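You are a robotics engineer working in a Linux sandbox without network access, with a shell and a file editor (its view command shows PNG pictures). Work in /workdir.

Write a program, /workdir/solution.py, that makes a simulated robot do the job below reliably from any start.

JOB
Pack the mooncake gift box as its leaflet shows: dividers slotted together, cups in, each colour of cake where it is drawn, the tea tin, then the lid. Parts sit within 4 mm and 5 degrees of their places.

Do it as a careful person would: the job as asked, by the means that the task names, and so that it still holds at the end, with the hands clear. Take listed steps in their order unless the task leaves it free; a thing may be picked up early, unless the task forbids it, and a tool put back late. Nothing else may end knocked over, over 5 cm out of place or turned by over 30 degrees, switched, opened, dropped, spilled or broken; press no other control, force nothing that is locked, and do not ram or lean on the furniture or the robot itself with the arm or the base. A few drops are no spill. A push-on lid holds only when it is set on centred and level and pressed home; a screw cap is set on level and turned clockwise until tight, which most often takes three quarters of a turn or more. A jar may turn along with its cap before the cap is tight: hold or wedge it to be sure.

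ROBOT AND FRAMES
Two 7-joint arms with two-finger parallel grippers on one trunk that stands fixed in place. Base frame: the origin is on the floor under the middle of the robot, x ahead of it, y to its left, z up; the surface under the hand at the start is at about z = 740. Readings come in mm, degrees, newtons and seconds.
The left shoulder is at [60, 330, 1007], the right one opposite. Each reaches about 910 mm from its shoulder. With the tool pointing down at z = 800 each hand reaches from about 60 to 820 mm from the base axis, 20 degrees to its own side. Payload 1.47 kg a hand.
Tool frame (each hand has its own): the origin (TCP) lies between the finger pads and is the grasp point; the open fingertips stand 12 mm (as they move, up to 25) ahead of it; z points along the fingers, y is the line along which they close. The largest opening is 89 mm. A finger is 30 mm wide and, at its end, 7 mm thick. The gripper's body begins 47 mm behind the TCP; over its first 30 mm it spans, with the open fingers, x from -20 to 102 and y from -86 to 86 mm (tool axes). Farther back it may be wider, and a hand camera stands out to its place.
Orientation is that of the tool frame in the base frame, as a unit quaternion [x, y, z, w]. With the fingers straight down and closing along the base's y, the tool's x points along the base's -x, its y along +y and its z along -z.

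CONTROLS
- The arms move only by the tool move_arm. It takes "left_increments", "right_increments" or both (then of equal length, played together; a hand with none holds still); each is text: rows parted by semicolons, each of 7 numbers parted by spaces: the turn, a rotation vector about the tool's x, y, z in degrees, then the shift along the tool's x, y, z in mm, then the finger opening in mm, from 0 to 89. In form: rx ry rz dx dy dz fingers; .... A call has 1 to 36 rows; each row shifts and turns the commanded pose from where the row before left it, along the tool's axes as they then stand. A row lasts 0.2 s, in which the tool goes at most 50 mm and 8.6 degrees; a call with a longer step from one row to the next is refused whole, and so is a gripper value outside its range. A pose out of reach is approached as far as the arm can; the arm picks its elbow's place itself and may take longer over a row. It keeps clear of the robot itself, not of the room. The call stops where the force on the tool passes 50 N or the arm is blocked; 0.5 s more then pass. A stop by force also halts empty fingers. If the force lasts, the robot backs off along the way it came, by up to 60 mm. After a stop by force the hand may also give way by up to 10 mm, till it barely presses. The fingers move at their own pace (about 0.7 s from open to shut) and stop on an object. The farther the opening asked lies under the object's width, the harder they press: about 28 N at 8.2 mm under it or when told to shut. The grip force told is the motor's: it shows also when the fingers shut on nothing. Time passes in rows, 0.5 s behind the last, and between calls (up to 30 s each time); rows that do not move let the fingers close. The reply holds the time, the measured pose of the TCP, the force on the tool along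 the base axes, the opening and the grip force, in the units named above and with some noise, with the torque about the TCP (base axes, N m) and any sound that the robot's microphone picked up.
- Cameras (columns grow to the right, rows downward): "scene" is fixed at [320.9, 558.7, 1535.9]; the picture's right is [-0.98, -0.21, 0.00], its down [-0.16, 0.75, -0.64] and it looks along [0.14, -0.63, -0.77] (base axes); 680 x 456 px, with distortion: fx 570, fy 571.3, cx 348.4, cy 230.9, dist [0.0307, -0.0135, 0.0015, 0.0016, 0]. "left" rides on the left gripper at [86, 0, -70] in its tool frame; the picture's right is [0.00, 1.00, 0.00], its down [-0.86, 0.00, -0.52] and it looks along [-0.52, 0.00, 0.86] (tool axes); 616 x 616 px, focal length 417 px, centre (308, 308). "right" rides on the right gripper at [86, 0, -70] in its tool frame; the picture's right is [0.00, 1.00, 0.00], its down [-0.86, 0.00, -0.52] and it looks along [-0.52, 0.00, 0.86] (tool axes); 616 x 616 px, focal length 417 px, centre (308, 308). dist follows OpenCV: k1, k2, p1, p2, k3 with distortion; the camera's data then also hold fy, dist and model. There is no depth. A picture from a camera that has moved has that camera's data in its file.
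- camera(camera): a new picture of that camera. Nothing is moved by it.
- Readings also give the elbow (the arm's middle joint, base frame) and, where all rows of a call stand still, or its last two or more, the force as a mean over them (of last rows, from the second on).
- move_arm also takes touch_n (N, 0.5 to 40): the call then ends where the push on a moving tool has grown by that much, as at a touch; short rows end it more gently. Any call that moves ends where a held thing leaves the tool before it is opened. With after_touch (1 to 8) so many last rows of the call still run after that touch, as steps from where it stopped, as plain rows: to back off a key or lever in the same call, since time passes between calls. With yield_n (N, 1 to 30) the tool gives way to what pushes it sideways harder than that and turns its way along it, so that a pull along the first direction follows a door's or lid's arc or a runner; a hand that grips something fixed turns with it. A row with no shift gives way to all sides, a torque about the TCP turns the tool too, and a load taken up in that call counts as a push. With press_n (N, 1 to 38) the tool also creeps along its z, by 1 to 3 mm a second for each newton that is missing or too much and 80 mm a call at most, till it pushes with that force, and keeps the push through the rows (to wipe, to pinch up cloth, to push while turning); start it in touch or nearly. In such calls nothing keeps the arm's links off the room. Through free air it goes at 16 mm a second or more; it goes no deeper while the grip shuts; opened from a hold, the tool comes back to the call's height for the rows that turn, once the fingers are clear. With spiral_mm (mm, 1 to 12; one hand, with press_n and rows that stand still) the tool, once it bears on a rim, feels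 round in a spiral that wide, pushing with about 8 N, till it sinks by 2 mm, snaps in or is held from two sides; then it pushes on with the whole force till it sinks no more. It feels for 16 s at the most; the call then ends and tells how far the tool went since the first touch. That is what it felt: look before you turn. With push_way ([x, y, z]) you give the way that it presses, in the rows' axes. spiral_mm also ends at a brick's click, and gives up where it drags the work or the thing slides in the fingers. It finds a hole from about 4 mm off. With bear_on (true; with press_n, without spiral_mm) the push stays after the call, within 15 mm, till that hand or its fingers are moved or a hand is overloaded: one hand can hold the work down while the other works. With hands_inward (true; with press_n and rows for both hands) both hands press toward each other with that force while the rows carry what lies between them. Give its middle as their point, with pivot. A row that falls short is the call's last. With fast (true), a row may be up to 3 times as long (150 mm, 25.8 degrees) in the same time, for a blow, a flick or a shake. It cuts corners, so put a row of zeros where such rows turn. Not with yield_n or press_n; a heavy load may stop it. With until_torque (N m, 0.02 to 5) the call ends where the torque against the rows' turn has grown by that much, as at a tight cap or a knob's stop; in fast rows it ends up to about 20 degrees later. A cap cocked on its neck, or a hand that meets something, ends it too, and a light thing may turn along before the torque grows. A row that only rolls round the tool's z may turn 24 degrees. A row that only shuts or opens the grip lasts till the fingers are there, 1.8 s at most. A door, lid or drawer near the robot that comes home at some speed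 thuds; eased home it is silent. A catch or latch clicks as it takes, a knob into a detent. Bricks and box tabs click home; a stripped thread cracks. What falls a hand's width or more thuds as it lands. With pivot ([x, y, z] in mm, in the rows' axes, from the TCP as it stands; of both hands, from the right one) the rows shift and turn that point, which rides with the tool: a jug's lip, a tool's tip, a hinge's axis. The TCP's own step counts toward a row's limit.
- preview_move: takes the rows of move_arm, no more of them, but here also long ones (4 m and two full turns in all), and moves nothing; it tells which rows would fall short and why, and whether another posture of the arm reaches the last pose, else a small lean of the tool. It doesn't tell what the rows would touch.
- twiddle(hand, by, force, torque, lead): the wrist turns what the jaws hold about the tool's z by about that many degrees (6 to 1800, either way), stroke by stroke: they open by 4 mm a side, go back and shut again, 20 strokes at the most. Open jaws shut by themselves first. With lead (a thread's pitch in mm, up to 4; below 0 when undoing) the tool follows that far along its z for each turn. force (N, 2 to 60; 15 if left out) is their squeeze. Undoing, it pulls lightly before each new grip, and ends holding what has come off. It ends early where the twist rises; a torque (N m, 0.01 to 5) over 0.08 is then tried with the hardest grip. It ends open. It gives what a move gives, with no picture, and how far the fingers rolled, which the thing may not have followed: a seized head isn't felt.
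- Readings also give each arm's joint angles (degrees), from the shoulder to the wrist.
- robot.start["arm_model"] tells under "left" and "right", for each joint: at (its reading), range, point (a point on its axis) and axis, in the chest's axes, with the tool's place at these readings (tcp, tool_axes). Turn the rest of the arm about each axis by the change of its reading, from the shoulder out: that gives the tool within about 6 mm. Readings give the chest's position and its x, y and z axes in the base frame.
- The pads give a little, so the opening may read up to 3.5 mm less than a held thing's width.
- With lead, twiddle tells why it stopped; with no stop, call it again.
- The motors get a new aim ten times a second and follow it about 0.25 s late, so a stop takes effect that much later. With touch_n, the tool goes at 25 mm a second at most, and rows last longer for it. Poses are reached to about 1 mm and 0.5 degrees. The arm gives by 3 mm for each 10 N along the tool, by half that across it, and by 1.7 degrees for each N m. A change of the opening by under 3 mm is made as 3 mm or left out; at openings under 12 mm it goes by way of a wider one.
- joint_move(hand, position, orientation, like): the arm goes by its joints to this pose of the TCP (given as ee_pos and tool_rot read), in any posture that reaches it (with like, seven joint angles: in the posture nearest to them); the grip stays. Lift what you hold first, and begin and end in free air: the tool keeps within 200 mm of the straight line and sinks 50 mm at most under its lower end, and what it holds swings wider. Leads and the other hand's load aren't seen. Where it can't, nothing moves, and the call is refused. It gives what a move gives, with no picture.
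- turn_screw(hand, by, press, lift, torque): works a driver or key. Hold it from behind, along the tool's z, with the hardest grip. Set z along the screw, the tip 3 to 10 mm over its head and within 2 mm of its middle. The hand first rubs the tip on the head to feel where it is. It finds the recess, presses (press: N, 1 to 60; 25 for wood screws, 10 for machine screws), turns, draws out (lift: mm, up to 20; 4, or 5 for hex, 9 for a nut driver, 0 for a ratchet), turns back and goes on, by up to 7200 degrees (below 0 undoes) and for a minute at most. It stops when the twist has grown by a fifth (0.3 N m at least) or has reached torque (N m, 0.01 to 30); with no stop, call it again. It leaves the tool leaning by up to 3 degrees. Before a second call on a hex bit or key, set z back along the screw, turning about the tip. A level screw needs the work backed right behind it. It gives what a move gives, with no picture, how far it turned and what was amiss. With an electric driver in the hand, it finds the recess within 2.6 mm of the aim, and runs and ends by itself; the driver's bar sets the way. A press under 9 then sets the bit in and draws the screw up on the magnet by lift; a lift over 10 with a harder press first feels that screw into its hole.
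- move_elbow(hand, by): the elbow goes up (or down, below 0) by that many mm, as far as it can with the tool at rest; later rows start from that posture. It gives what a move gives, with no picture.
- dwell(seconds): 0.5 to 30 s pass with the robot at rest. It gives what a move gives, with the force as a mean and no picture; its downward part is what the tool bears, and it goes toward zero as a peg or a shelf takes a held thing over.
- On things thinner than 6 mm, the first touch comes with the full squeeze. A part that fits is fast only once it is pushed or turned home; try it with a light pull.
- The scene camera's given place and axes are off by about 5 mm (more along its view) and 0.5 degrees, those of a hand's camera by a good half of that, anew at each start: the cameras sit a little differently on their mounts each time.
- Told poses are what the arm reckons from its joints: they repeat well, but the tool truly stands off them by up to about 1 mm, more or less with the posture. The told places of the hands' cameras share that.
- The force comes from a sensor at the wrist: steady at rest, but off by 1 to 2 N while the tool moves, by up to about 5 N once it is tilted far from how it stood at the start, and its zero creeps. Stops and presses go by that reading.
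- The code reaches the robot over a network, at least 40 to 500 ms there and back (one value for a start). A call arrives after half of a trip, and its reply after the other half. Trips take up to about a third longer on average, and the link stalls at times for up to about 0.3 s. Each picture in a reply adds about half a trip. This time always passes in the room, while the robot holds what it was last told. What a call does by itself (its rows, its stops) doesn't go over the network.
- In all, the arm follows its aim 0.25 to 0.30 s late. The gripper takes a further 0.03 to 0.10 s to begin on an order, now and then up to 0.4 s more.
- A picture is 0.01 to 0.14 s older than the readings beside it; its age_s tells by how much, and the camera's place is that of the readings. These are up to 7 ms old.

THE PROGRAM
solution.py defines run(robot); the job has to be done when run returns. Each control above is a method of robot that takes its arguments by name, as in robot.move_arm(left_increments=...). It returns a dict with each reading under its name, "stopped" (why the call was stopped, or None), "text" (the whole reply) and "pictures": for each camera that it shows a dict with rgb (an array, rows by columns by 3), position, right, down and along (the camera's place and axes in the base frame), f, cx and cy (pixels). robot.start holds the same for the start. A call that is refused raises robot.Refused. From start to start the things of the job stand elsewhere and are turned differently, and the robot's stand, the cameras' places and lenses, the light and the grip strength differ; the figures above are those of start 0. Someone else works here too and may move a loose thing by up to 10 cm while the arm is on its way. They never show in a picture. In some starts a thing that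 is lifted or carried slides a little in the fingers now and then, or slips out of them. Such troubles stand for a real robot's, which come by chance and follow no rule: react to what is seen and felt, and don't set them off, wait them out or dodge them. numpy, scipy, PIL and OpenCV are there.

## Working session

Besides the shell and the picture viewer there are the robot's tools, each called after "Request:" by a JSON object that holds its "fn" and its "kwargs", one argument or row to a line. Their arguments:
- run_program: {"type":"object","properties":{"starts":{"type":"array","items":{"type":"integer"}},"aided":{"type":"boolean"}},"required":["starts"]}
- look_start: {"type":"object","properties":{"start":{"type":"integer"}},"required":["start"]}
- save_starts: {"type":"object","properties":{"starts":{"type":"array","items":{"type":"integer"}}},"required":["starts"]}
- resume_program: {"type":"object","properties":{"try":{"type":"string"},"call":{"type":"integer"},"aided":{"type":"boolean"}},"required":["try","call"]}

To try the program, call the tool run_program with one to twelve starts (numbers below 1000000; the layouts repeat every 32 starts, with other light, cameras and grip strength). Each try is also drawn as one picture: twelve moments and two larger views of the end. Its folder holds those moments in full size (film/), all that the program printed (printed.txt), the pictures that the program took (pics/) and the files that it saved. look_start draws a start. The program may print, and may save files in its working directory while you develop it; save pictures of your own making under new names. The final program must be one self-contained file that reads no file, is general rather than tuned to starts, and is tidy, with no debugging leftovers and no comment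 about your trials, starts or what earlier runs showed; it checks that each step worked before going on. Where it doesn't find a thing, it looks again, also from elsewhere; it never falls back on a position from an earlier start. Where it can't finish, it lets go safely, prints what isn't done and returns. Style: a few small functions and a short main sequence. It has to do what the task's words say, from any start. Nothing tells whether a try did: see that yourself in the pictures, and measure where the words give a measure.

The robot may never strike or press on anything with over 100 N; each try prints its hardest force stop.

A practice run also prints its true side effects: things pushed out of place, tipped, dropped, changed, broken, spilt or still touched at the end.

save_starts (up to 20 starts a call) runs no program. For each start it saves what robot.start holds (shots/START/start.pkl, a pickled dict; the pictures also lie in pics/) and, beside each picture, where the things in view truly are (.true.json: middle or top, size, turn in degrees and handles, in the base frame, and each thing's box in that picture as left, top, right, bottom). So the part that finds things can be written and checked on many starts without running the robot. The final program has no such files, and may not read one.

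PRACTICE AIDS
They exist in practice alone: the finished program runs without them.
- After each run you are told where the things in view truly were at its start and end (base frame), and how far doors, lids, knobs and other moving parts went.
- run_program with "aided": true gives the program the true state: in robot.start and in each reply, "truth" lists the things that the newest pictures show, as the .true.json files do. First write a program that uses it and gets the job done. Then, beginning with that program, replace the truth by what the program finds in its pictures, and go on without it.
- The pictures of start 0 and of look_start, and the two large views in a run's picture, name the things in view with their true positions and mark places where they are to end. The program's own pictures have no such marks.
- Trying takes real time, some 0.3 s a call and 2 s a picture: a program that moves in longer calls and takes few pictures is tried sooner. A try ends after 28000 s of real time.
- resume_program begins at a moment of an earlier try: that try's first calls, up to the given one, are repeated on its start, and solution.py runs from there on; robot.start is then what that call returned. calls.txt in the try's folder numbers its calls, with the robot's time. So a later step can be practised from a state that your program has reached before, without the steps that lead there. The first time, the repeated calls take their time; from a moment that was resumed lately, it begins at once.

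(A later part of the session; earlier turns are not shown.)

```bash
cd /workdir && cat mk.sh && cat core.py
```

```text
cd /workdir; cat core.py core2.py core3.py > final.py; cat final.py tail.py > solution.py; python3 -m py_compile solution.py && wc -l final.py
"""Packs the mooncake gift box: dividers, cups, cakes, tea tin, lid.

Things are found by fitting their known shapes to the hand cameras' pictures. Each part is then moved
until a fresh look shows it in its place. Poses are 4x4 matrices; units are mm, degrees and newtons.
"""
import time
from collections import namedtuple
from contextlib import suppress
from itertools import cycle, islice, product

import cv2
import numpy as np
from numpy.linalg import inv, norm
from scipy import ndimage
from scipy.spatial.transform import Rotation


class Trouble(Exception):
    """A step did not work; look again before going on."""


# ---------------------------------------------------------------- geometry

def shift(x=0., y=0., z=0.):
    pose = np.eye(4)
    pose[:3, 3] = x, y, z
    return pose


def turn(x=0., y=0., z=0.):
    pose = np.eye(4)
    pose[:3, :3] = cv2.Rodrigues(np.radians([float(x), y, z]))[0]
    return pose


def angles(pose):
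    return np.degrees(cv2.Rodrigues(pose[:3, :3])[0][:, 0])


def tilt_and_yaw(pose):
    """Splits a pose's turn into a tilt about the base's x and y, and a yaw about its own z."""
    axis = np.array([-pose[1, 2], pose[0, 2]])
    tilt = axis * np.degrees(np.arccos(np.clip(pose[2, 2], -1, 1))) / max(norm(axis), 1e-9)
    upright = turn(*-tilt) @ pose
    return tilt, np.degrees(np.arctan2(upright[1, 0], upright[0, 0]))


def apply(pose, points):
    return points @ pose[:3, :3].T + pose[:3, 3]


def grid(*axes):
    return np.stack(np.meshgrid(*axes, indexing='ij'), -1).reshape(-1, len(axes))


DOWN = turn(y=180)

# ---------------------------------------------------------------- the kit

TABLE = 740.

Kind = namedtuple('Kind', [
    'size',
    'corner',    # radius of the footprint's corners
    'rings',     # of the outline: height from -1 to 1, inset
    'wall',      # thickness, if it is hollow
    'symmetry',  # the turn that leaves it the same
    'gaps',      # finger openings: to come in, to hold, to let go
    'holds',     # of the fingertips: along the part, depth under its top, spin
    'play',      # how far it may shift and turn in the fingers, about its own axes
    'fall',      # height from which it is let go
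], defaults=(0, ((-1, 0), (1, 0)), 0, 180, (), (), (5, .5, 4, 1, 5, 0), 0))
BOARD = Kind((340, 740, 12))
BOX = Kind((152, 222, 48), wall=3)
LID = Kind((161, 231, 19), symmetry=360, gaps=(50, 0, 40), holds=[(0, -9, spin) for spin in (0, 90, 180, 270)],
           play=(2, 2, 2, 2, 2, 3))
MOON = Kind((85.5, 85.5, 19), 42.75, ((1, 0),))  # the gold disc on the lid
LONG = Kind((214, 3, 36), gaps=(20, 0, 15), holds=((-20, 15, 0),), play=(4, .3, .5, .2, .5, .3))
SHORT = LONG._replace(size=(144, 3, 36), holds=((-25, 15, 0),))
CUP = Kind((57, 57, 18), 9, ((-1, 2.2), (1, 1.2)), 2, 90, (18, 41, 22), ((0, 11, 0),), (5, 1, 3, 2, 4, 3))
CAKE = Kind((46, 46, 31), 23, ((-1, 1), (.62, .2), (1, 2.3)), 0, 22.5, (62, 40, 51), ((0, 19, 0), (0, 13.5, 0)), fall=.5)
TIN = Kind((53.2, 53.2, 41), 26.6, ((-1, 1.3), (.5, 0), (1, 0)), 0, 22.5, (70, 50, 59), ((0, 18, 0), (0, 7, 0)), fall=3.5)

# The leaflet's plan, about the box's middle: x away from the emblem, y to the left.
CELLS = {'yellow': (37.25, -73), 'pink': (37.25, 0), 'green': (37.25, 73),
         'white': (-37.25, -73), 'purple': (-37.25, 73)}
TIN_CELL = (-37.25, 0)

# hue range, saturation range, value range, share of brightness to ignore at edges
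COLOURS = {'wood': (13, 36, .18, .75, 45, 999, .5), 'red': (-12, 12, .48, 1, 40, 999, 1),
           'pale red': (-8, 8, .3, 1, 110, 999, 1), 'yellow': (38, 64, .21, 1, 80, 999, .5),
           'gold': (37, 62, .33, 1, 70, 999, .5), 'teal': (62, 185, .2, 1, 22, 999, .5),
           'green': (75, 130, .2, 1, 50, 999, .5), 'pink': (-45, -8, .15, .62, 70, 999, .5),
           'purple': (240, 305, .2, 1, 45, 999, .5), 'white': (0, 360, 0, .2, 100, 999, 0),
           'black': (0, 360, 0, 1, 0, 84, 0), 'sheen': (25, 62, .12, 1, 215, 999, .5)}


class Thing:
    """A rounded block about its middle; goal is its place in the packed box."""

    def __init__(self, name, kind, *colours, goal=None, marks=()):
        self.name, self.kind, self.colours, self.goal, self.shapes = name, kind, colours, goal, (self, *marks)
        self.pose, self.seen, self.packed = None, False, False
        self.half, self.small = np.array(kind.size) / 2, max(kind.size) < 100
        arcs = np.radians(np.linspace(0, 90, 7) + 90 * np.arange(4)[:, None])
        spokes = np.dstack([np.cos(arcs), np.sin(arcs)])
        hubs = np.array([[[1, 1]], [[-1, 1]], [[-1, -1]], [[1, -1]]]) * (self.half[:2] - kind.corner)
        self.points = np.unique([(*p, z * self.half[2]) for z, inset in kind.rings
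                                 for p in (hubs + (kind.corner - inset) * spokes).reshape(-1, 2)], axis=0)

    def beside(self, points):
        """Distance outside the footprint, for points in the thing's own frame."""
        q = np.abs(points[..., :2]) - self.half[:2] + self.kind.corner
        return norm(np.maximum(q, 0), axis=-1) + np.minimum(q.max(-1), 0) - self.kind.corner

    def distance(self, points, pose=None):
        """Distance of points in the base frame from the thing; below zero inside it."""
        points = apply(inv(self.pose if pose is None else pose), points)
        side, z = self.beside(points), points[..., 2]
        over = np.abs(z) - self.half[2]
        solid = np.hypot(np.maximum(side, 0), np.maximum(over, 0)) + np.minimum(np.maximum(side, over), 0)
        if not self.kind.wall:
            return solid
        return np.maximum(solid, np.minimum(-side, z + self.half[2]) - self.kind.wall)

    def covers(self, points, margin=0.):
        return self.pose is not None and self.beside(apply(inv(self.pose), points)) < margin


def parts_in_order():
    parts = [Thing('long divider', LONG, 'yellow', 'sheen', goal=shift(z=-2) @ turn(z=90))]
    parts += [Thing('short divider', SHORT, 'yellow', 'sheen', goal=shift(0, y, -2)) for y in (-36.5, 36.5)]
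    parts += [Thing(f'cup for the {c} cake', CUP, 'black', goal=shift(*xy, -11)) for c, xy in CELLS.items()]
    parts += [Thing(f'{c} cake', CAKE, c, goal=shift(*xy, -1)) for c, xy in CELLS.items()]
    return parts + [Thing('tea tin', TIN, 'gold', 'teal', 'sheen', goal=shift(*TIN_CELL, .5)),
                    Thing('lid', LID, 'red', 'pale red', goal=shift(z=17.5), marks=[Thing('moon', MOON, 'gold', 'sheen')])]


# ---------------------------------------------------------------- the hands

def tip(gap):
    """How far the fingertips stand ahead of the TCP."""
    return np.interp(gap, [0, 15, 30, 46, 57, 70, 89], [24, 24.8, 24.4, 22.6, 20.7, 17.7, 12])


def finger_blocks(gap):
    """Both fingers as blocks (x, y and z ranges in the tool frame): pad, its back, linkage."""
    pad, end = gap / 2, tip(gap)
    return [block for s in (-1, 1) for block in (((-15, 15), (s * pad, s * (pad + 7)), (end - 42, end)),
                                                 ((-9, 9), (s * pad, s * (pad + 12.5)), (end - 45, end - 9)),
                                                 ((-15, 15), (s * pad, s * 86), (-50, end - 40)))]


def hand_points(gap):
    body = [((-25, 25), (-90, 90), (-77, -37)), ((-25, 108), (-38, 38), (-105, -40)), ((-65, 50), (-50, 50), (-230, -75))]
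    return np.vstack([grid(*(np.linspace(a, b, int(abs(b - a) / spacing) + 2) for a, b in block))
                      for block, spacing in zip(finger_blocks(gap) + body, (5, 7, 18) * 2 + (25, 25, 40))])


class Arm:
    def __init__(self, robot, side):
        self.robot, self.side = robot, side
        self.sign = 1 if side == 'left' else -1
        self.shoulder = np.add(robot.start['chest position'], robot.start['arm_model'][side]['point'][0])
        self.rest = shift(400, 400 * self.sign, 1080) @ turn(z=-90 * self.sign) @ DOWN
        self.gap, self.parked = 89, False
        self.mount, self.doubt, self.greys = np.eye(4), 6., []
        self.read(robot.start)
        self.aim = self.pose

    def call(self, control, **arguments):
        try:
            self.read(control(**arguments))
        except self.robot.Refused as refusal:
            raise Trouble(refusal)
        if self.reply['stopped']:
            self.aim = self.pose

    def read(self, reply):
        self.reply = reply
        self.pose = shift(*reply[self.side + '_ee_pos'])
        self.pose[:3, :3] = Rotation.from_quat(reply[self.side + '_tool_rot']).as_matrix()

    def posture(self, pose):
        """The wrist's bearing from the shoulder, its roll from there, and how far the arm is stretched."""
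        up = -pose[:3, 2]
        wrist = pose[:3, 3] + 247 * up - self.shoulder
        bearing = np.degrees(np.arctan2(wrist[1], wrist[0]))
        roll = (tilt_and_yaw(pose @ DOWN)[1] - bearing) % 360
        return bearing, roll, np.hypot(norm(np.cross(wrist, up)) - 76, wrist @ up)

    def reaches(self, pose):
        _, roll, stretch = self.posture(pose)
        return 20 < roll < 340 and 200 < stretch < 632 and -pose[2, 2] > .7

    def coordinates(self, pose):
        """Position, tilt, and the yaw counted so that no way leads through the wrist's stop."""
        return np.r_[pose[:3, 3], tilt_and_yaw(pose @ DOWN)[0], sum(self.posture(pose)[:2])]

    def effort(self, start, end):
        way = self.coordinates(end) - self.coordinates(start)
        return norm(way[:3]) / 300 + norm(way[3:]) / 60

    def rows(self, poses, step):
        rows, last = [], self.aim
        for pose in poses:
            a, b = self.coordinates(last), self.coordinates(pose)
            count = int(max(norm((b - a)[:3]) / step, norm((b - a)[3:]) / 7)) + 1
            for q in np.linspace(a, b, count + 1)[1:]:
                pose = shift(*q[:3]) @ turn(*q[3:5]) @ turn(z=q[5]) @ DOWN
                change, last = inv(last) @ pose, pose
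                rows.append(' '.join(f'{v:.3f}' for v in (*angles(change), *change[:3, 3], self.gap)))
        return rows

    def move(self, *poses, gap=None, step=40, **options):
        """Goes through the poses. False if a touch ended it; Trouble if anything else did."""
        self.gap, self.parked = self.gap if gap is None else gap, False
        rows = self.rows(poses, step)
        for i in range(0, len(rows), 36):
            self.call(self.robot.move_arm, **{self.side + '_increments': ';'.join(rows[i:i + 36])}, **options)
            if self.reply['stopped']:
                break
        if not self.reply['stopped'] and norm((self.pose - poses[-1])[:3, 3]) > 3:
            self.grip(self.gap)
        miss, stop = inv(poses[-1]) @ self.pose, self.reply['stopped']
        if not stop and norm(miss[:3, 3]) < 5:
            self.aim = poses[-1] @ shift(*.3 * miss[:3, 3]) @ turn(*.3 * angles(miss))
            return True
        self.aim = self.pose
        if stop and 'as was asked' in stop:
            return False
        raise Trouble(stop or f'the {self.side} arm fell short')

    def travel(self, pose, **options):
        """Goes to a pose by a way that leads over the things on the table."""
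        self.move(*(shift(z=max(0, TABLE + 135 - p[2, 3])) @ p for p in (self.aim, pose)), pose, **options)

    def settle(self, pose):
        """Corrects how far the hand was left beside a pose; its height stays."""
        for _ in range(3):
            if norm((self.pose - pose)[:2, 3]) > .35:
                self.aim, pose = (shift(z=self.aim[2, 3] - p[2, 3]) @ p for p in (self.pose, pose))
                self.move(pose)

    def grip(self, gap):
        """Stands still for a moment, with the fingers at this opening."""
        self.gap = gap
        self.call(self.robot.move_arm, **{self.side + '_increments': ';'.join([f'0 0 0 0 0 0 {gap}'] * 3)})

    def park(self):
        if not self.parked:
            if self.pose[2, 3] < TABLE + 180:
                self.move(shift(z=TABLE + 190 - self.aim[2, 3]) @ self.aim)
            self.call(self.robot.joint_move, hand=self.side, position=self.rest[:3, 3].tolist(),
                      orientation=Rotation.from_matrix(self.rest[:3, :3]).as_quat().tolist(),
                      like=[0, -10, 0, 110, 0, 80, 90])
            self.aim, self.parked = self.pose, True

    def look(self):
        time.sleep(.2)  # a picture is a little older than its readings, so the arm has to be at rest
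        return View(self.robot.camera(camera=self.side)['pictures'][self.side], self)


# ---------------------------------------------------------------- seeing

class View:
    """A picture from a hand camera, with the fingers masked out."""

    def __init__(self, picture, arm):
        self.arm, self.f, self.centre = arm, picture['f'], np.array([picture['cx'], picture['cy']]) - .5
        self.told = shift(*picture['position'])
        self.told[:3, :3] = np.transpose([picture['right'], picture['down'], picture['along']])
        rgb = cv2.GaussianBlur(np.float32(picture['rgb']), (0, 0), .7)
        if len(arm.greys) < 2:
            pixels = rgb[:365:4, ::4].reshape(-1, 3)
            pixels = pixels[(pixels.max(1) < 240) & (pixels.min(1) > np.maximum(70, .7 * pixels.max(1)))]
            arm.greys.append(pixels / pixels.mean(1, keepdims=True))
        balance = np.median(np.vstack([np.float32([1, 1, 1])] + arm.greys), 0)
        self.tone, self.masks = np.sqrt(rgb + 4), {}
        self.hsv = cv2.cvtColor(np.minimum(rgb / balance, 255 / balance.max()), cv2.COLOR_RGB2HSV)
        self.free = np.ones(rgb.shape[:2], np.float32)
        for block in finger_blocks(arm.reply[arm.side + '_finger_gap']):
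            cv2.fillConvexPoly(self.free, cv2.convexHull(np.int32(self.project(apply(arm.pose, grid(*block))))), 0)
        self.free = cv2.erode(self.free, np.ones((15, 15)))
        self.free[-20:] = 0

    def eye(self):
        return (self.told @ self.arm.mount)[:3, 3]

    def project(self, points, change=np.eye(4)):
        q = apply(inv(self.told @ self.arm.mount @ change), points)
        return self.centre + self.f * q[..., :2] / np.maximum(q[..., 2:], 1)

    def mask(self, colours, light=1.):
        """How well each pixel has one of the colours, if it gets this share of the light."""
        if (colours, light) not in self.masks:
            h, s, v = cv2.split(self.hsv / np.float32([1, 1, light]))
            self.masks[colours, light] = np.max(
                [(((h - h0) % 360 <= h1 - h0) & (s >= s0) & (s <= s1) & (v >= v0)) * np.clip((v1 - v) / 50, 0, 1)
                 for h0, h1, s0, s1, v0, v1, _ in map(COLOURS.get, colours)], axis=0)
        return self.masks[colours, light]


def sample(image, pixels):
    return cv2.remap(image, np.float32(pixels), None, cv2.INTER_LINEAR)


def outline(thing, pose, view, change):
    """Points of the thing along its outline in a picture, with outward normals and weights."""
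    pixels = view.project(apply(pose, thing.points), change)
    a = cv2.convexHull(np.float32(pixels), returnPoints=False)[:, 0]
    b = np.roll(a, -1)
    length = norm(pixels[b] - pixels[a], axis=1) + 1e-6
    count = np.ceil(np.minimum(length, 900) ** .6 / 2).astype(int)
    side = np.repeat(np.arange(len(a)), count)
    share = np.concatenate([(np.arange(n) + .5) / n for n in count])[:, None]
    points = thing.points[a[side]] * (1 - share) + thing.points[b[side]] * share
    normals = (pixels[b] - pixels[a])[:, ::-1] * [1, -1] / length[:, None]
    return points, normals[side], np.minimum(length / count / 6, 1)[side]


def hidden(points, eye, screens):
    """Which of the points lie behind one of the screening things."""
    towards = (eye - points) / norm(eye - points, axis=1, keepdims=True)
    rays = points + np.arange(3, 110, 3.)[:, None, None] * towards
    return np.any([thing.distance(rays).min(0) < .5 for thing in screens] + [np.zeros(len(points))], axis=0)


Edges = namedtuple('Edges', 'points normals pixels trust weight sides')


def edges(thing, pose, view, change, reach, screens):
    """Looks across the outline, up to reach pixels, for where the thing's colour ends."""
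    points, normals, weight = outline(thing, pose, view, change)
    pixels = view.project(apply(pose, points), change)
    weight *= (sample(view.free, pixels[None])[0] > .99) & ~hidden(apply(pose, points), view.eye(), screens)
    sides = np.argmax(abs(points[:, :2]) / thing.half[:2], axis=1) | 2 * (thing.kind is MOON)
    if thing.kind is BOX:  # a glossy wall that is seen at a flat angle mirrors the board
        eye = abs(apply(inv(pose), view.eye()))
        weight *= (points[:, 2] > thing.half[2] - 1) | (eye - thing.half > .3 * eye[2])[sides]
    in_shade = thing.small and any(t.kind is BOX and t.covers(pose[:3, 3]) for t in screens)
    if in_shade:  # too little light reaches its foot
        weight *= points[:, 2] > -2
    t = np.arange(-int(reach) - 5, int(reach) + 6.)
    lines = pixels[:, None] + t[:, None] * normals[:, None]
    contrast = np.eye(3) - COLOURS[thing.colours[0]][-1] / 3
    slope = norm(np.gradient(sample(view.tone, lines), axis=1) @ contrast, axis=2)
    ending = ndimage.correlate1d(sample(view.mask(thing.colours, .46 if in_shade and thing.kind is CUP else 1.), lines),
                                 np.array([1, 1, 1, .5, 0, -.5, -1, -1, -1]) / 3.5, axis=1)
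    peak = (slope == ndimage.maximum_filter1d(slope, 3, axis=1)) & (abs(t) < t[-3]) & (sample(view.free, lines) > .99)
    worth = peak * np.sqrt(slope) * (np.maximum(ending, 0) + .2) * np.exp(-.5 * (t / (reach + 1)) ** 2)
    i, k = np.arange(len(points)), worth.argmax(1).clip(1, len(t) - 2)
    a, b, c = slope[i, k - 1], slope[i, k], slope[i, k + 1]
    offset = t[k] + np.clip((a - c) / np.minimum(2 * (a + c - 2 * b), -1e-6), -.5, .5)
    trust = peak[i, k] * np.minimum(b / .4, 1) * np.clip(1.5 * ending[i, k] + .3, 0, 1)
    return Edges(points, normals, pixels + offset[:, None] * normals, trust * weight, weight, sides)


Fit = namedtuple('Fit', 'score newest weakest pose mount')


def fit(thing, guess, views, spread, screens=()):
    """Moves the thing from a guess until its outline meets the pictures' edges.

    spread says how far each unknown may go: the thing's shift and turn in its own frame, and then, if
    given, those of the camera on its mount. The scores are the shares of the outline that were met: in
    all, in the newest picture, and on the worst pair of sides.
    """
    spread = np.r_[spread, np.zeros(12 - len(spread)), .5]
    loose, x = np.flatnonzero(spread), np.zeros(13)
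    sights = list(product(views, thing.shapes))

    def poses(x):
        return guess @ shift(*x[:3]) @ turn(*x[3:6]), shift(*x[6:9]) @ turn(*x[9:12])

    def misses(x):
        pose, change = poses(x)
        return np.concatenate([((view.project(apply(pose, e.points), change) - e.pixels) * e.normals).sum(1)
                               for (view, _), e in zip(sights, found)]) + x[12]

    for millimetres in (9, 9, 6, 4, 2.5, 1.5, 1, 1):
        pose, change = poses(x)
        reaches = np.array([max(2.5, max(millimetres, view.arm.doubt) * view.f / norm(view.eye() - guess[:3, 3]))
                            for view, _ in sights])
        found = [edges(shape, pose, view, change, reach, screens) for (view, shape), reach in zip(sights, reaches)]
        trust, counts = np.concatenate([e.trust for e in found]), [len(e.trust) for e in found]
        width, miss, step = np.repeat(reaches / 2, counts), misses(x), np.zeros(len(loose))
        slopes = np.array([misses(x + .01 * np.eye(13)[i]) - miss for i in loose]) / .01
        for _ in range(4):
            weight = trust / (2 * width * (1 + ((miss + step @ slopes) / width) ** 2)) ** 2
            step = -np.linalg.solve(slopes * weight @ slopes.T + np.diag(spread[loose] ** -2),
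                                    slopes * weight @ miss + x[loose] / spread[loose] ** 2)
        x[loose] += step
    met, seen = trust * np.exp(-.35 * (misses(x) / width) ** 2), np.concatenate([e.weight for e in found])
    newest, sides = np.repeat([view is views[-1] for view, _ in sights], counts), np.concatenate([e.sides for e in found])
    return Fit(met.sum() / max(seen.sum(), 11 * len(views)), met[newest].sum() / max(seen[newest].sum(), 8),
               min((met[sides == k].sum() + 1) / (seen[sides == k].sum() + 2) for k in set(sides)), *poses(x))


def flatten(views, image, ground):
    """The mean over the views of image(view, pixels), laid over a grid of points."""
    pixels = [view.project(ground) for view in views]
    seen = [sample(view.free, p) for view, p in zip(views, pixels)]
    return sum(image(view, p) * s for view, p, s in zip(views, pixels, seen)) / (sum(seen) + .3)


def bearings(image, faint):
    """The direction of an image's edges as a doubled angle, so that their sign doesn't matter."""
    slope = np.dot(np.dstack(np.gradient(image)), [1, 1j])
    return slope ** 2 / (abs(slope) ** 2 + faint ** 2)


def candidates(thing, views, height, allowed):
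    """Level poses at which the pictures, laid flat, have the thing's colour and outline; best first."""
    xs, ys = np.arange(150, 1000, 4.), np.arange(-700, 700, 4.)
    ground = grid(xs, ys, [height]).reshape(len(xs), len(ys), 3)
    colour = flatten(views, lambda view, p: sample(view.mask(thing.colours), p), ground + [0, 0, thing.half[2] / 2])
    lines = flatten(views, lambda view, p: bearings(sample(view.tone, p).mean(2), .2), ground + [0, 0, thing.half[2]])
    span = 4. * np.arange(-int(norm(thing.half) / 4) - 6, int(norm(thing.half) / 4) + 7)
    yaws = [0] if thing.kind.symmetry < 90 else np.arange(0, min(thing.kind.symmetry, 180), 270 / thing.half.max())
    likeness = []
    for yaw in yaws:
        beside = thing.beside(apply(turn(z=-yaw), grid(span, span, [0]))).reshape(len(span), -1)
        zones = (beside > -16) & (beside < max(2 - thing.half.min(), -2)), (beside > 8) & (beside < 20)
        inner, outer = (cv2.filter2D(colour, -1, zone / zone.sum()) for zone in zones)
        rim = bearings(beside, .2) * (abs(beside) < 4) / (abs(beside) < 4).sum()
        outlined = cv2.filter2D(lines.real, -1, rim.real) + cv2.filter2D(lines.imag, -1, rim.imag)
        likeness.append(inner - outer + 3 * inner * outlined)
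    best = np.max(likeness, 0) * allowed(ground)
    while best.max() > .15:
        i, j = np.unravel_index(best.argmax(), best.shape)
        best[norm(ground - ground[i, j], axis=2) < 35] = 0
        yield shift(*ground[i, j]) @ turn(z=yaws[np.argmax([image[i, j] for image in likeness])])
```

```bash
cd /workdir && cat core2.py
```

```text
def convincing(thing, found):
    return found.score > .35 and (found.weakest > .28 or thing.kind in (BOARD, LONG, SHORT))


class Bench:
    """What is known of the things on the table."""

    def __init__(self):
        self.board, self.box = Thing('board', BOARD, 'wood'), Thing('box', BOX, 'red', 'pale red')
        self.parts = parts_in_order()
        self.lid = self.parts[-1]

    def others(self, thing=None):
        things = [self.lid] if thing is self.box else [self.box] + self.parts
        return [t for t in things if t is not thing and t.pose is not None]

    def goal(self, part):
        return self.box.pose @ part.goal

    def in_place(self, part, tolerance):
        miss, symmetry = inv(self.goal(part)) @ part.pose, part.kind.symmetry
        tilt, yaw = tilt_and_yaw(miss)
        twist = min(yaw % symmetry, -yaw % symmetry) * (symmetry >= 90)
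        lengthwise = .4 if part.kind in (LONG, SHORT) else 1  # the walls hide a divider's ends, and hold them
        return part.seen and max(norm(miss[:3, 3] * [lengthwise, 1, .6]), twist - 1,
                                 norm(tilt) / (4 if part.small else 1)) < tolerance

    def rest_height(self, thing, point):
        """Height of the thing's middle if it stands level at this point."""
        if thing.goal is not None and self.box.covers(point):
            return self.goal(thing)[2, 3]
        on_board = thing is not self.board and self.board.covers(point, 15)
        return TABLE + on_board * BOARD.size[2] + thing.half[2]

    def is_borne(self, thing, pose):
        """Whether the thing would rest on something in this pose, and neither float nor sink in."""
        points = apply(pose, thing.points)
        gaps = [t.distance(points).min() for t in [self.board] + self.others(thing) if t.seen]
        return abs(min(points[:, 2].min() - TABLE, *gaps)) < 8

    def best_fit(self, thing, guess, views):
        """Fits the thing as standing level and, for a part, as leaning or raised; level is preferred."""
        point, spin = guess[:3, 3], 20 * (thing.kind.symmetry >= 90)
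        screens = [t for t in self.others(thing) if t.kind in (BOX, LONG, SHORT) and t.distance(point) < 60]
        level = shift(*point[:2], self.rest_height(thing, point)) @ turn(z=tilt_and_yaw(guess)[1])
        slides = (0, -13, 13, -26, 26) if thing.kind in (LONG, SHORT) and not self.box.covers(point) else (0,)
        best = max((fit(thing, level @ shift(x), views, (10, 10, 0, 0, 0, spin), screens) for x in slides),
                   key=lambda f: f.score)
        if thing.goal is None:
            return best
        leans = ((25, 0), (-25, 0), (0, 25), (0, -25)) if thing.small else ()
        loose = max((fit(thing, start, views, (10, 10, 10, 12, 12, spin), screens)
                     for start in [guess] + [level @ turn(*lean) for lean in leans]), key=lambda f: f.score)
        differs = max(norm(tilt_and_yaw(loose.pose)[0]), abs(loose.pose - level)[2, 3]) > 4.3
        if thing.small and not self.is_borne(thing, loose.pose) or loose.score < 1.2 * best.score:
            return best
        return loose if differs else best._replace(score=loose.score / 1.2)

    def put(self, thing, pose):
        thing.pose = pose @ turn(z=180) if thing.kind in (BOX, LID) and pose[0, 0] < 0 else pose
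        thing.seen = True
        for part in self.parts:
            if part.packed:
                part.pose = self.goal(part)

    def track(self, thing, views):
        """Measures a thing anew near where it is thought to be; True if it is there."""
        found, thing.seen = self.best_fit(thing, thing.pose, views), False
        if convincing(thing, found) and (found.newest > .22 or len(views) > 2):
            self.put(thing, found.pose)
        return thing.seen

    def search(self, thing, views):
        """Seeks a thing all over the board and around where it was last."""
        rivals = [t for t in self.others(thing) if t.seen
                  and (thing.kind in (t.kind, LONG, SHORT) or not (t is self.box or t.packed))]

        def allowed(points):
            taken = np.any([t.covers(points, 12) for t in rivals], axis=0)
            return thing is self.board or (self.board.covers(points, 30) | thing.covers(points, 120)) & ~taken

        height = TABLE + thing.half[2] + BOARD.size[2] * (thing is not self.board)
        guesses = islice(candidates(thing, views, height, allowed), 8 if thing is self.lid else 5)
        fits = [self.best_fit(thing, guess, views) for guess in guesses]
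        fits = [f for f in fits if convincing(thing, f) and allowed(f.pose[:3, 3])]
        if fits:
            self.put(thing, max(fits, key=lambda f: f.score).pose)

    def update(self, things, views):
        """Confirms the things that are where they were, and seeks the others, the larger ones first."""
        lost = [thing for thing in things if thing.pose is None or not self.track(thing, views)]
        for thing in sorted(lost, key=lambda t: -t.half.max()):
            self.search(thing, views)

    def find(self, thing, views):
        self.update([thing], views)
        if not thing.seen:
            raise Trouble(f'the {thing.name} was not found')

    def box_is_open(self):
        return self.lid.pose is None or not self.box.covers(self.lid.pose[:3, 3], 40)

    def clearance(self, points, part=None, back=240):
        """How near a hand's points come to the things, the table, and the leaflet that leans behind the box."""
        x, y, z = apply(inv(self.box.pose), points).T
        room = min(points[:, 2].min() - TABLE, np.maximum(back + .7 * (z + 36) - x, -310 - y).min())
        low = points[points[:, 2] < TABLE + 110]
        for thing in self.others(part):
            near = low[norm(low - thing.pose[:3, 3], axis=1) < norm(thing.half) + 10]
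            room = min(room, thing.distance(near).min(initial=10))
        return room

    def free_spots(self, part):
        """Level poses on the board with room around them, those near the box first."""
        points = apply(self.board.pose, grid(np.arange(-135, 136, 27), np.arange(-330, 91, 28), [6 + part.half[2]]))
        points = points[~np.any([t.covers(points, 44) for t in self.others()], axis=0)]
        return [shift(*p) for p in sorted(points, key=lambda p: norm(p - self.box.pose[:3, 3]))]


# ---------------------------------------------------------------- planning

Plan = namedtuple('Plan', 'cost arm gap hold start end')


def way_up(pose, hold):
    """The tool's poses as it lifts a part: along the part's own axis, then straight up."""
    clear = pose @ shift(z=22) @ hold
    return clear, shift(z=55) @ clear


def holds(part, lean):
    """Poses of the tool in the part's frame; a leaning fingertip's corner stays above the part's base."""
    for (along, depth, spin), sign in product(part.kind.holds, {np.sign(lean), -np.sign(lean)}):
        depth = min(depth, part.kind.size[2] - 6.5 - 15 * np.sin(np.radians(lean)))
        yield depth, (turn(z=spin) @ shift(along, 0, part.half[2] - depth) @ turn(y=sign * lean) @ DOWN
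                      @ shift(z=-tip(part.kind.gaps[1])))


def stances(bench, arms, part, pose, hold, gap, margin):
    """The turns of a part's pose at which an arm can come down with this hold, and the room it has."""
    points, back = hand_points(gap), max(240, (inv(bench.box.pose) @ pose)[0, 3] + 30)
    for spin in np.arange(0, 360, part.kind.symmetry):
        turned = pose @ turn(z=spin)
        way = turned @ hold, turned @ shift(z=10) @ hold, *way_up(turned, hold)
        able = [arm for arm in arms if all(map(arm.reaches, way))]
        if able:
            room = bench.clearance(np.vstack([apply(stop, points) for stop in way]), part, back)
            if room > margin:
                yield from ((arm, turned, min(room - margin, 4)) for arm in able)


def plan_move(bench, arms, part, start, end):
    """The best way for one arm to take a part from start to end, leaning as little as it can; or None."""
    come_in, _, let_go = part.kind.gaps
    gap, margin = (let_go, -1) if bench.box.covers(start[:3, 3]) else (come_in, 2)
    for lean in (0, 7, 15, 22, 30, 38, 45):
        plans = []
        for depth, hold in holds(part, lean):
            ends = list(stances(bench, arms, part, end @ shift(z=part.kind.fall), hold, let_go, .5))
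            starts = stances(bench, arms, part, start, hold, gap, margin) if ends else ()
            for arm, a, room in starts:
                cost = arm.effort(arm.pose, a @ hold) + 2 * arm.parked - room - depth / 5
                plans += [Plan(cost + arm.effort(a @ hold, b @ hold) / 2 - 3 * room, arm, gap, hold, a, b)
                          for other, b, room in ends if other is arm]
        if plans:
            return min(plans, key=lambda plan: plan.cost)


def plan_step(bench, arms, part):
    """A move to the part's place or, if no one hold serves both ends, to a spot where it is taken anew."""
    goal = bench.goal(part)
    plan = plan_move(bench, arms, part, part.pose, goal)
    for spot in bench.free_spots(part) if part.small and not plan else ():
        plan = plan_move(bench, arms, part, spot, goal) and plan_move(bench, arms, part, part.pose, spot)
        if plan:
            break
    if not plan:
        raise Trouble(f'no hand can get at the {part.name}')
    return plan


def viewpoint(bench, arm, thing, near, low=False):
    """A pose, turned much like the one named near, from which the arm's camera looks down on the thing."""
    offset = shift(-25, 0, -110) if low else shift(-55, -45, -125) if thing.small else shift(25, -45, -210)
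    over = shift(*thing.pose[:3, 3]) @ turn(z=tilt_and_yaw(near @ DOWN)[1])
    for away, lean in sorted(product(range(-180, 180, 20), (0, 15, -15, 30, -30)), key=lambda c: abs(c[0]) + 3 * abs(c[1])):
        pose = over @ turn(z=away) @ turn(y=lean) @ DOWN @ offset
        if arm.reaches(pose) and bench.clearance(apply(pose, hand_points(89))) > 9:
            return pose
    raise Trouble(f'the {thing.name} is out of reach')
```

```bash
cd /workdir && cat core3.py && cat tail.py
```

```text
# ---------------------------------------------------------------- the job

NUDGES = ((0, 0), (1.3, 0), (-1.3, 0), (0, 1.6), (0, -1.6), (2.6, 0), (-2.6, 0),
          (1.6, 1.8), (-1.6, -1.8), (1.6, -1.8), (-1.6, 1.8))


class Packer:
    def __init__(self, robot):
        self.arms, self.bench = [Arm(robot, 'left'), Arm(robot, 'right')], Bench()
        self.box_measurer = None
        self.lookouts = cycle(((580, 350, 90), (560, 370, 105), (620, 300, 75)))

    def views(self, arm, poses):
        """Pictures from these poses, with the other arm out of the way."""
        self.arms[arm is self.arms[0]].park()
        views = []
        for pose in poses:
            arm.travel(pose, gap=89)
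            views.append(arm.look())
        return views

    def survey(self):
        """Looks the table over, each time from other places, and finds what isn't packed yet."""
        bench, views, (x, z, yaw) = self.bench, [], next(self.lookouts)
        for arm, ys in zip(self.arms, ((200, 430), (-250, -480))):
            arm.park()
            views += self.views(arm, [shift(x, y, TABLE + z) @ turn(z=-yaw * arm.sign) @ DOWN for y in ys])
        if bench.board.pose is None:
            bench.find(bench.board, views)
        bench.update([bench.lid], views)
        if bench.box_is_open():
            bench.find(bench.box, views)
            for arm in self.arms[::-1]:
                self.measure_box(arm)
        bench.update([part for part in bench.parts if not part.packed], views)

    def measure_box(self, arm):
        """Measures the box from three sides; at first from two heights, which tells how the camera is mounted."""
        box = self.bench.box
        heights, mount = ((False, True), (9, 9, 9, .9, .9, .9)) if arm.doubt else ((False,), ())
        views = self.views(arm, [viewpoint(self.bench, arm, box, box.pose @ turn(z=side * arm.sign) @ DOWN, low)
                                 for side in (270, 180, 90) for low in heights])
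        for _ in heights:
            found = fit(box, box.pose, views, (10, 10, 0, 0, 0, 5, *mount))
            if found.weakest < .4:
                raise Trouble('the box is not where it was')
            self.bench.put(box, found.pose)
            arm.mount, arm.doubt, self.box_measurer = arm.mount @ found.mount, 0, arm

    def measure(self, thing, views):
        if not self.bench.track(thing, views):
            raise Trouble(f'the {thing.name} is not where it was thought to be')

    def approach(self, part):
        """Measures a part from close by until the hand stands above it as the plan asks."""
        plan = plan_step(self.bench, self.arms, part)
        for _ in range(3):
            arm, above = plan.arm, way_up(plan.start, plan.hold)[1]
            if arm is not self.box_measurer and self.bench.box_is_open():
                self.measure_box(arm)
            self.measure(part, self.views(arm, [viewpoint(self.bench, arm, part, above), above]))
            plan = plan_step(self.bench, self.arms, part)
            if plan.arm is arm and arm.effort(above, way_up(plan.start, plan.hold)[1]) < .3:
                return plan
        raise Trouble(f'found no steady way to take the {part.name}')

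    def come_down(self, part, plan):
        arm, grasp, (clear, above) = plan.arm, plan.start @ plan.hold, way_up(plan.start, plan.hold)
        arm.travel(above, gap=plan.gap)
        if arm.move(clear, grasp, step=5, touch_n=4):
            arm.settle(grasp)
        if norm((arm.pose - grasp)[:3, 3]) > 5:
            arm.move(clear, above)
            raise Trouble(f'the hand met something on its way to the {part.name}')

    def take(self, arm, part):
        """Shuts the fingers in one go: small changes of their opening overshoot, which would dent a cake."""
        for gap in part.kind.gaps[1], max(part.kind.gaps[1] - 4, 0):
            arm.grip(gap)
            if self.holding(arm, part):
                return
        raise Trouble(f'the fingers missed the {part.name}')

    def holding(self, arm, part):
        """As far as the readings tell; they don't show a cup, which is held from inside."""
        return part.kind is CUP or arm.reply[arm.side + '_grasp_force'] > 1.2 < arm.reply[arm.side + '_finger_gap']

    def check_hold(self, part, plan):
        """Looks that the box is still there, and how the part now sits in the fingers."""
        arm, box = plan.arm, self.bench.box
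        view, expected = arm.look(), arm.pose @ inv(plan.hold)
        held = fit(part, expected, [view], part.kind.play)
        if not self.holding(arm, part) or part.kind is CUP and held.score < .3:
            raise Trouble(f'the {part.name} is not in the hand')
        over_box = box.covers(plan.end[:3, 3]) and part.kind is not LID
        if over_box and fit(box, box.pose, [view], (4, 4, 0, 0, 0, 1)).weakest < .2:
            raise Trouble('the box is not where it was')
        unmoved = part.small and norm((held.pose - expected)[:3, 3]) < 3.5
        return plan.hold if unmoved or held.score < .4 else inv(held.pose) @ arm.pose

    def lower(self, arm, part, end, hold):
        """Lowers a part by feel; if it catches on an edge, it is tried a little to the side."""
        entry = shift(z=self.bench.box.pose[2, 3] + 36 + part.half[2] - end[2, 3])
        slack = 12 if part.kind in (LONG, SHORT) else 7
        for nudge in NUDGES:
            down = end @ shift(*nudge) @ hold
            arm.move(entry @ down, step=10)
            arm.settle(down)
            if arm.move(down, step=2.5, touch_n=3) or arm.pose[2, 3] < down[2, 3] + slack:
                if part.small:
                    arm.settle(end @ hold)
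                part.pose = arm.pose @ inv(hold)
                return
            arm.move(entry @ down, step=10)
        raise Trouble(f'the {part.name} does not go down')

    def carry(self, part, plan):
        """Moves a part; if that goes wrong while it is held, it is put back."""
        arm = plan.arm
        try:
            self.take(arm, part)
            arm.move(*way_up(plan.start, plan.hold), step=10)
            arm.travel(way_up(plan.end, plan.hold)[1], step=25)
            self.lower(arm, part, plan.end, self.check_hold(part, plan))
        except Trouble as trouble:
            if self.holding(arm, part) and 'left the tool' not in str(trouble):
                arm.travel(way_up(plan.start, plan.hold)[1], step=25)
                arm.move(way_up(plan.start, plan.hold)[0], plan.start @ plan.hold, step=2.5, touch_n=3)
            raise
        finally:
            arm.grip(part.kind.gaps[2])
            arm.move(*way_up(arm.aim @ inv(plan.hold), plan.hold), step=15)

    def transfer(self, part):
        """One move of a part, and a look at where it and the box are then."""
        bench, plan = self.bench, self.approach(part)
        self.come_down(part, plan)
        self.carry(part, plan)
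        arm = plan.arm
        views = self.views(arm, [arm.aim, viewpoint(bench, arm, part, arm.aim)])
        if bench.box_is_open():
            self.measure_box(arm)
        self.measure(part, views)

    def pack(self, part):
        """Works on a part until it is seen in its place; after any trouble the table is looked over anew."""
        unsure = not part.seen
        for attempt in range(8):
            try:
                if unsure:
                    self.survey()
                if part.pose is None:
                    raise Trouble(f'the {part.name} was not found')
                if not self.bench.in_place(part, 2.5):
                    self.transfer(part)
                part.packed, unsure = self.bench.in_place(part, 2.5 if attempt < 2 else 3.7), False
            except Trouble as trouble:
                print(f'{part.name}: {trouble}')
                unsure = True
            if part.packed:
                part.pose = self.bench.goal(part)
                break
        return part.packed


def run(robot):
    packer = Packer(robot)
    if not all(packer.pack(part) for part in packer.bench.parts):
        print('Not done:', ', '.join(part.name for part in packer.bench.parts if not part.packed))
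    for arm in packer.arms:
        with suppress(Trouble):
            arm.park()


# ================================================================ development logging (not part of the final file)
import pickle, sys, time, traceback
np.set_printoptions(suppress=True, precision=1, linewidth=220)
LOG, REC, STATE = open('log.txt', 'w'), [], dict(truth=[], last=[], t=0, pics=0, calls=0)
NAMES = {BOX.size: 'mooncake box', LID.size: 'mooncake box lid', LONG.size: 'long divider', SHORT.size: 'short divider',
         CUP.size: 'cake cup', CAKE.size: 'mooncake', TIN.size: 'tea tin'}


def log(*a):
    LOG.write(f"[{STATE['calls']} p{STATE['pics'] + 2} {STATE['t']:.0f}s] " + ' '.join(map(str, a)) + '\n')
    LOG.flush()


def versus(thing, pose):
    tilt, yaw = tilt_and_yaw(pose)
    text = f'{pose[:3, 3]} tilt {norm(tilt):.0f}'
    same = [t for t in STATE['truth'] if t['name'] == NAMES.get(thing.kind.size)]
    if same:
        p = (pose @ shift(z=12.5 * (thing.kind is LID)))[:3, 3]
        t = min(same, key=lambda t: norm(p - t['centre']))
        text += f" ERR {p - t['centre']} truetilt {t['tilt']}" + (f" dyaw {(yaw - t['yaw'] + 45) % 90 - 45:.1f}" if thing.kind.symmetry >= 90 else '')
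    return text


class Spy:
    def __init__(self, robot):
        self.robot, self.start, self.Refused = robot, robot.start, robot.Refused
        self.keep('start', {}, robot.start)

    def keep(self, name, args, r):
        REC.append((name, args, {**r, 'pictures': {c: {k: v for k, v in p.items() if k != 'rgb'} for c, p in r.get('pictures', {}).items()}}))

    def __getattr__(self, name):
        def call(**args):
            STATE['calls'] += 1
            r = getattr(self.robot, name)(**args)
            STATE['dt'] = r.get('t', STATE['t']) - STATE['t']
            STATE['t'] = r.get('t', STATE['t'])
            for line in r['text'].split('\n'):
                if not line.startswith(('left', 'right', 'chest', 't:', 'stopped in', 'taken')):
                    log('   said:', line[:200])
            self.keep(name, args, r)
            if name == 'camera':
                STATE['pics'] += 1
                STATE['truth'] = (r.get('truth') or []) + [t for t in STATE['last'] if STATE['t'] - t['when'] < 8]
                STATE['last'] = [{**t, 'when': STATE['t']} for t in r.get('truth') or []]
            if r.get('stopped'):
                side = 'left' if 'left_increments' in args else 'right'
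                log('   stop:', r['stopped'], r[side + '_ee_pos'], r[side + '_contact_force'])
            return r
        return call


def wrap(owner, name, after):
    old = getattr(owner, name) if owner else globals()[name]

    def new(*a, **k):
        r = old(*a, **k)
        after(r, *a, **k)
        return r
    setattr(owner, name, new) if owner else globals().__setitem__(name, new)


def fitted(r, thing, guess, views, spread, screens=()):
    if spread[:6] == thing.kind.play:
        d = inv(guess) @ r.pose
        log(f'  held {thing.name} {r.score:.2f} moved', d[:3, 3], angles(d), versus(thing, r.pose), '| guess', versus(thing, guess))
    if tuple(spread) == (4, 4, 0, 0, 0, 1):
        log(f'  hoverbox {r.score:.2f}/{r.weakest:.2f}', versus(thing, r.pose))
    if tuple(spread) == (10, 10, 0, 0, 0, 5):
        log(f'  rebox {r.score:.2f}/{r.weakest:.2f}', (r.pose - guess)[:2, 3], versus(thing, r.pose))
    if len(spread) == 12:
        log(f'  calib {r.score:.2f}/{r.weakest:.2f}', str(r.mount[:3, 3].round(2).tolist()).replace(',', ''), str(angles(r.mount).round(3).tolist()).replace(',', ''), versus(thing, r.pose))


def noted(self, *a):
    Exception.__init__(self, *a)
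    log('TROUBLE', *a)


Trouble.__init__ = noted
wrap(None, 'fit', fitted)
wrap(Bench, 'best_fit', lambda r, *a: STATE.update(fit=r))
wrap(Bench, 'track', lambda r, b, t, v: log(f"  track {t.name} {r} {STATE['fit'].score:.2f}/{STATE['fit'].newest:.2f}/{STATE['fit'].weakest:.2f}", versus(t, STATE['fit'].pose),
                                            *(['togoal', (inv(b.goal(t)) @ t.pose)[:3, 3]] if t.goal is not None and b.box.covers(t.pose[:3, 3]) else [])))
wrap(Bench, 'search', lambda r, b, t, v: log(f'  search {t.name}', 'NOT FOUND' if not t.seen else t.pose[:3, 3], '' if not t.seen else f'{norm(tilt_and_yaw(t.pose)[0]):.0f}'))
wrap(Packer, 'approach', lambda p, s, t: log(f'PLAN {t.name} {p.arm.side} lean {norm(tilt_and_yaw(p.hold @ DOWN)[0]):.0f}', np.array(p.arm.posture(p.start @ p.hold)), np.array(p.arm.posture(p.end @ p.hold)), 'to', p.end[:3, 3]))
wrap(Arm, 'grip', lambda r, a, *g: log(f"  grip {g[-1]} ({STATE['dt']:.1f}s):", a.reply[a.side + '_finger_gap'], a.reply[a.side + '_grasp_force'], a.pose[:3, 3], a.reply[a.side + '_contact_force'], a.reply[a.side + '_joint angles']))
wrap(Packer, 'pack', lambda r, s, t: log('PACKED' if r else 'GAVE UP', t.name))
real_run = run


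def run(robot):
    t0 = time.process_time()
    try:
        real_run(Spy(robot))
    except BaseException:
        log(traceback.format_exc())
        print(traceback.format_exc()[-600:])
    finally:
        log('END cpu', time.process_time() - t0)
        pickle.dump(REC, open('rec.pkl', 'wb'))
```

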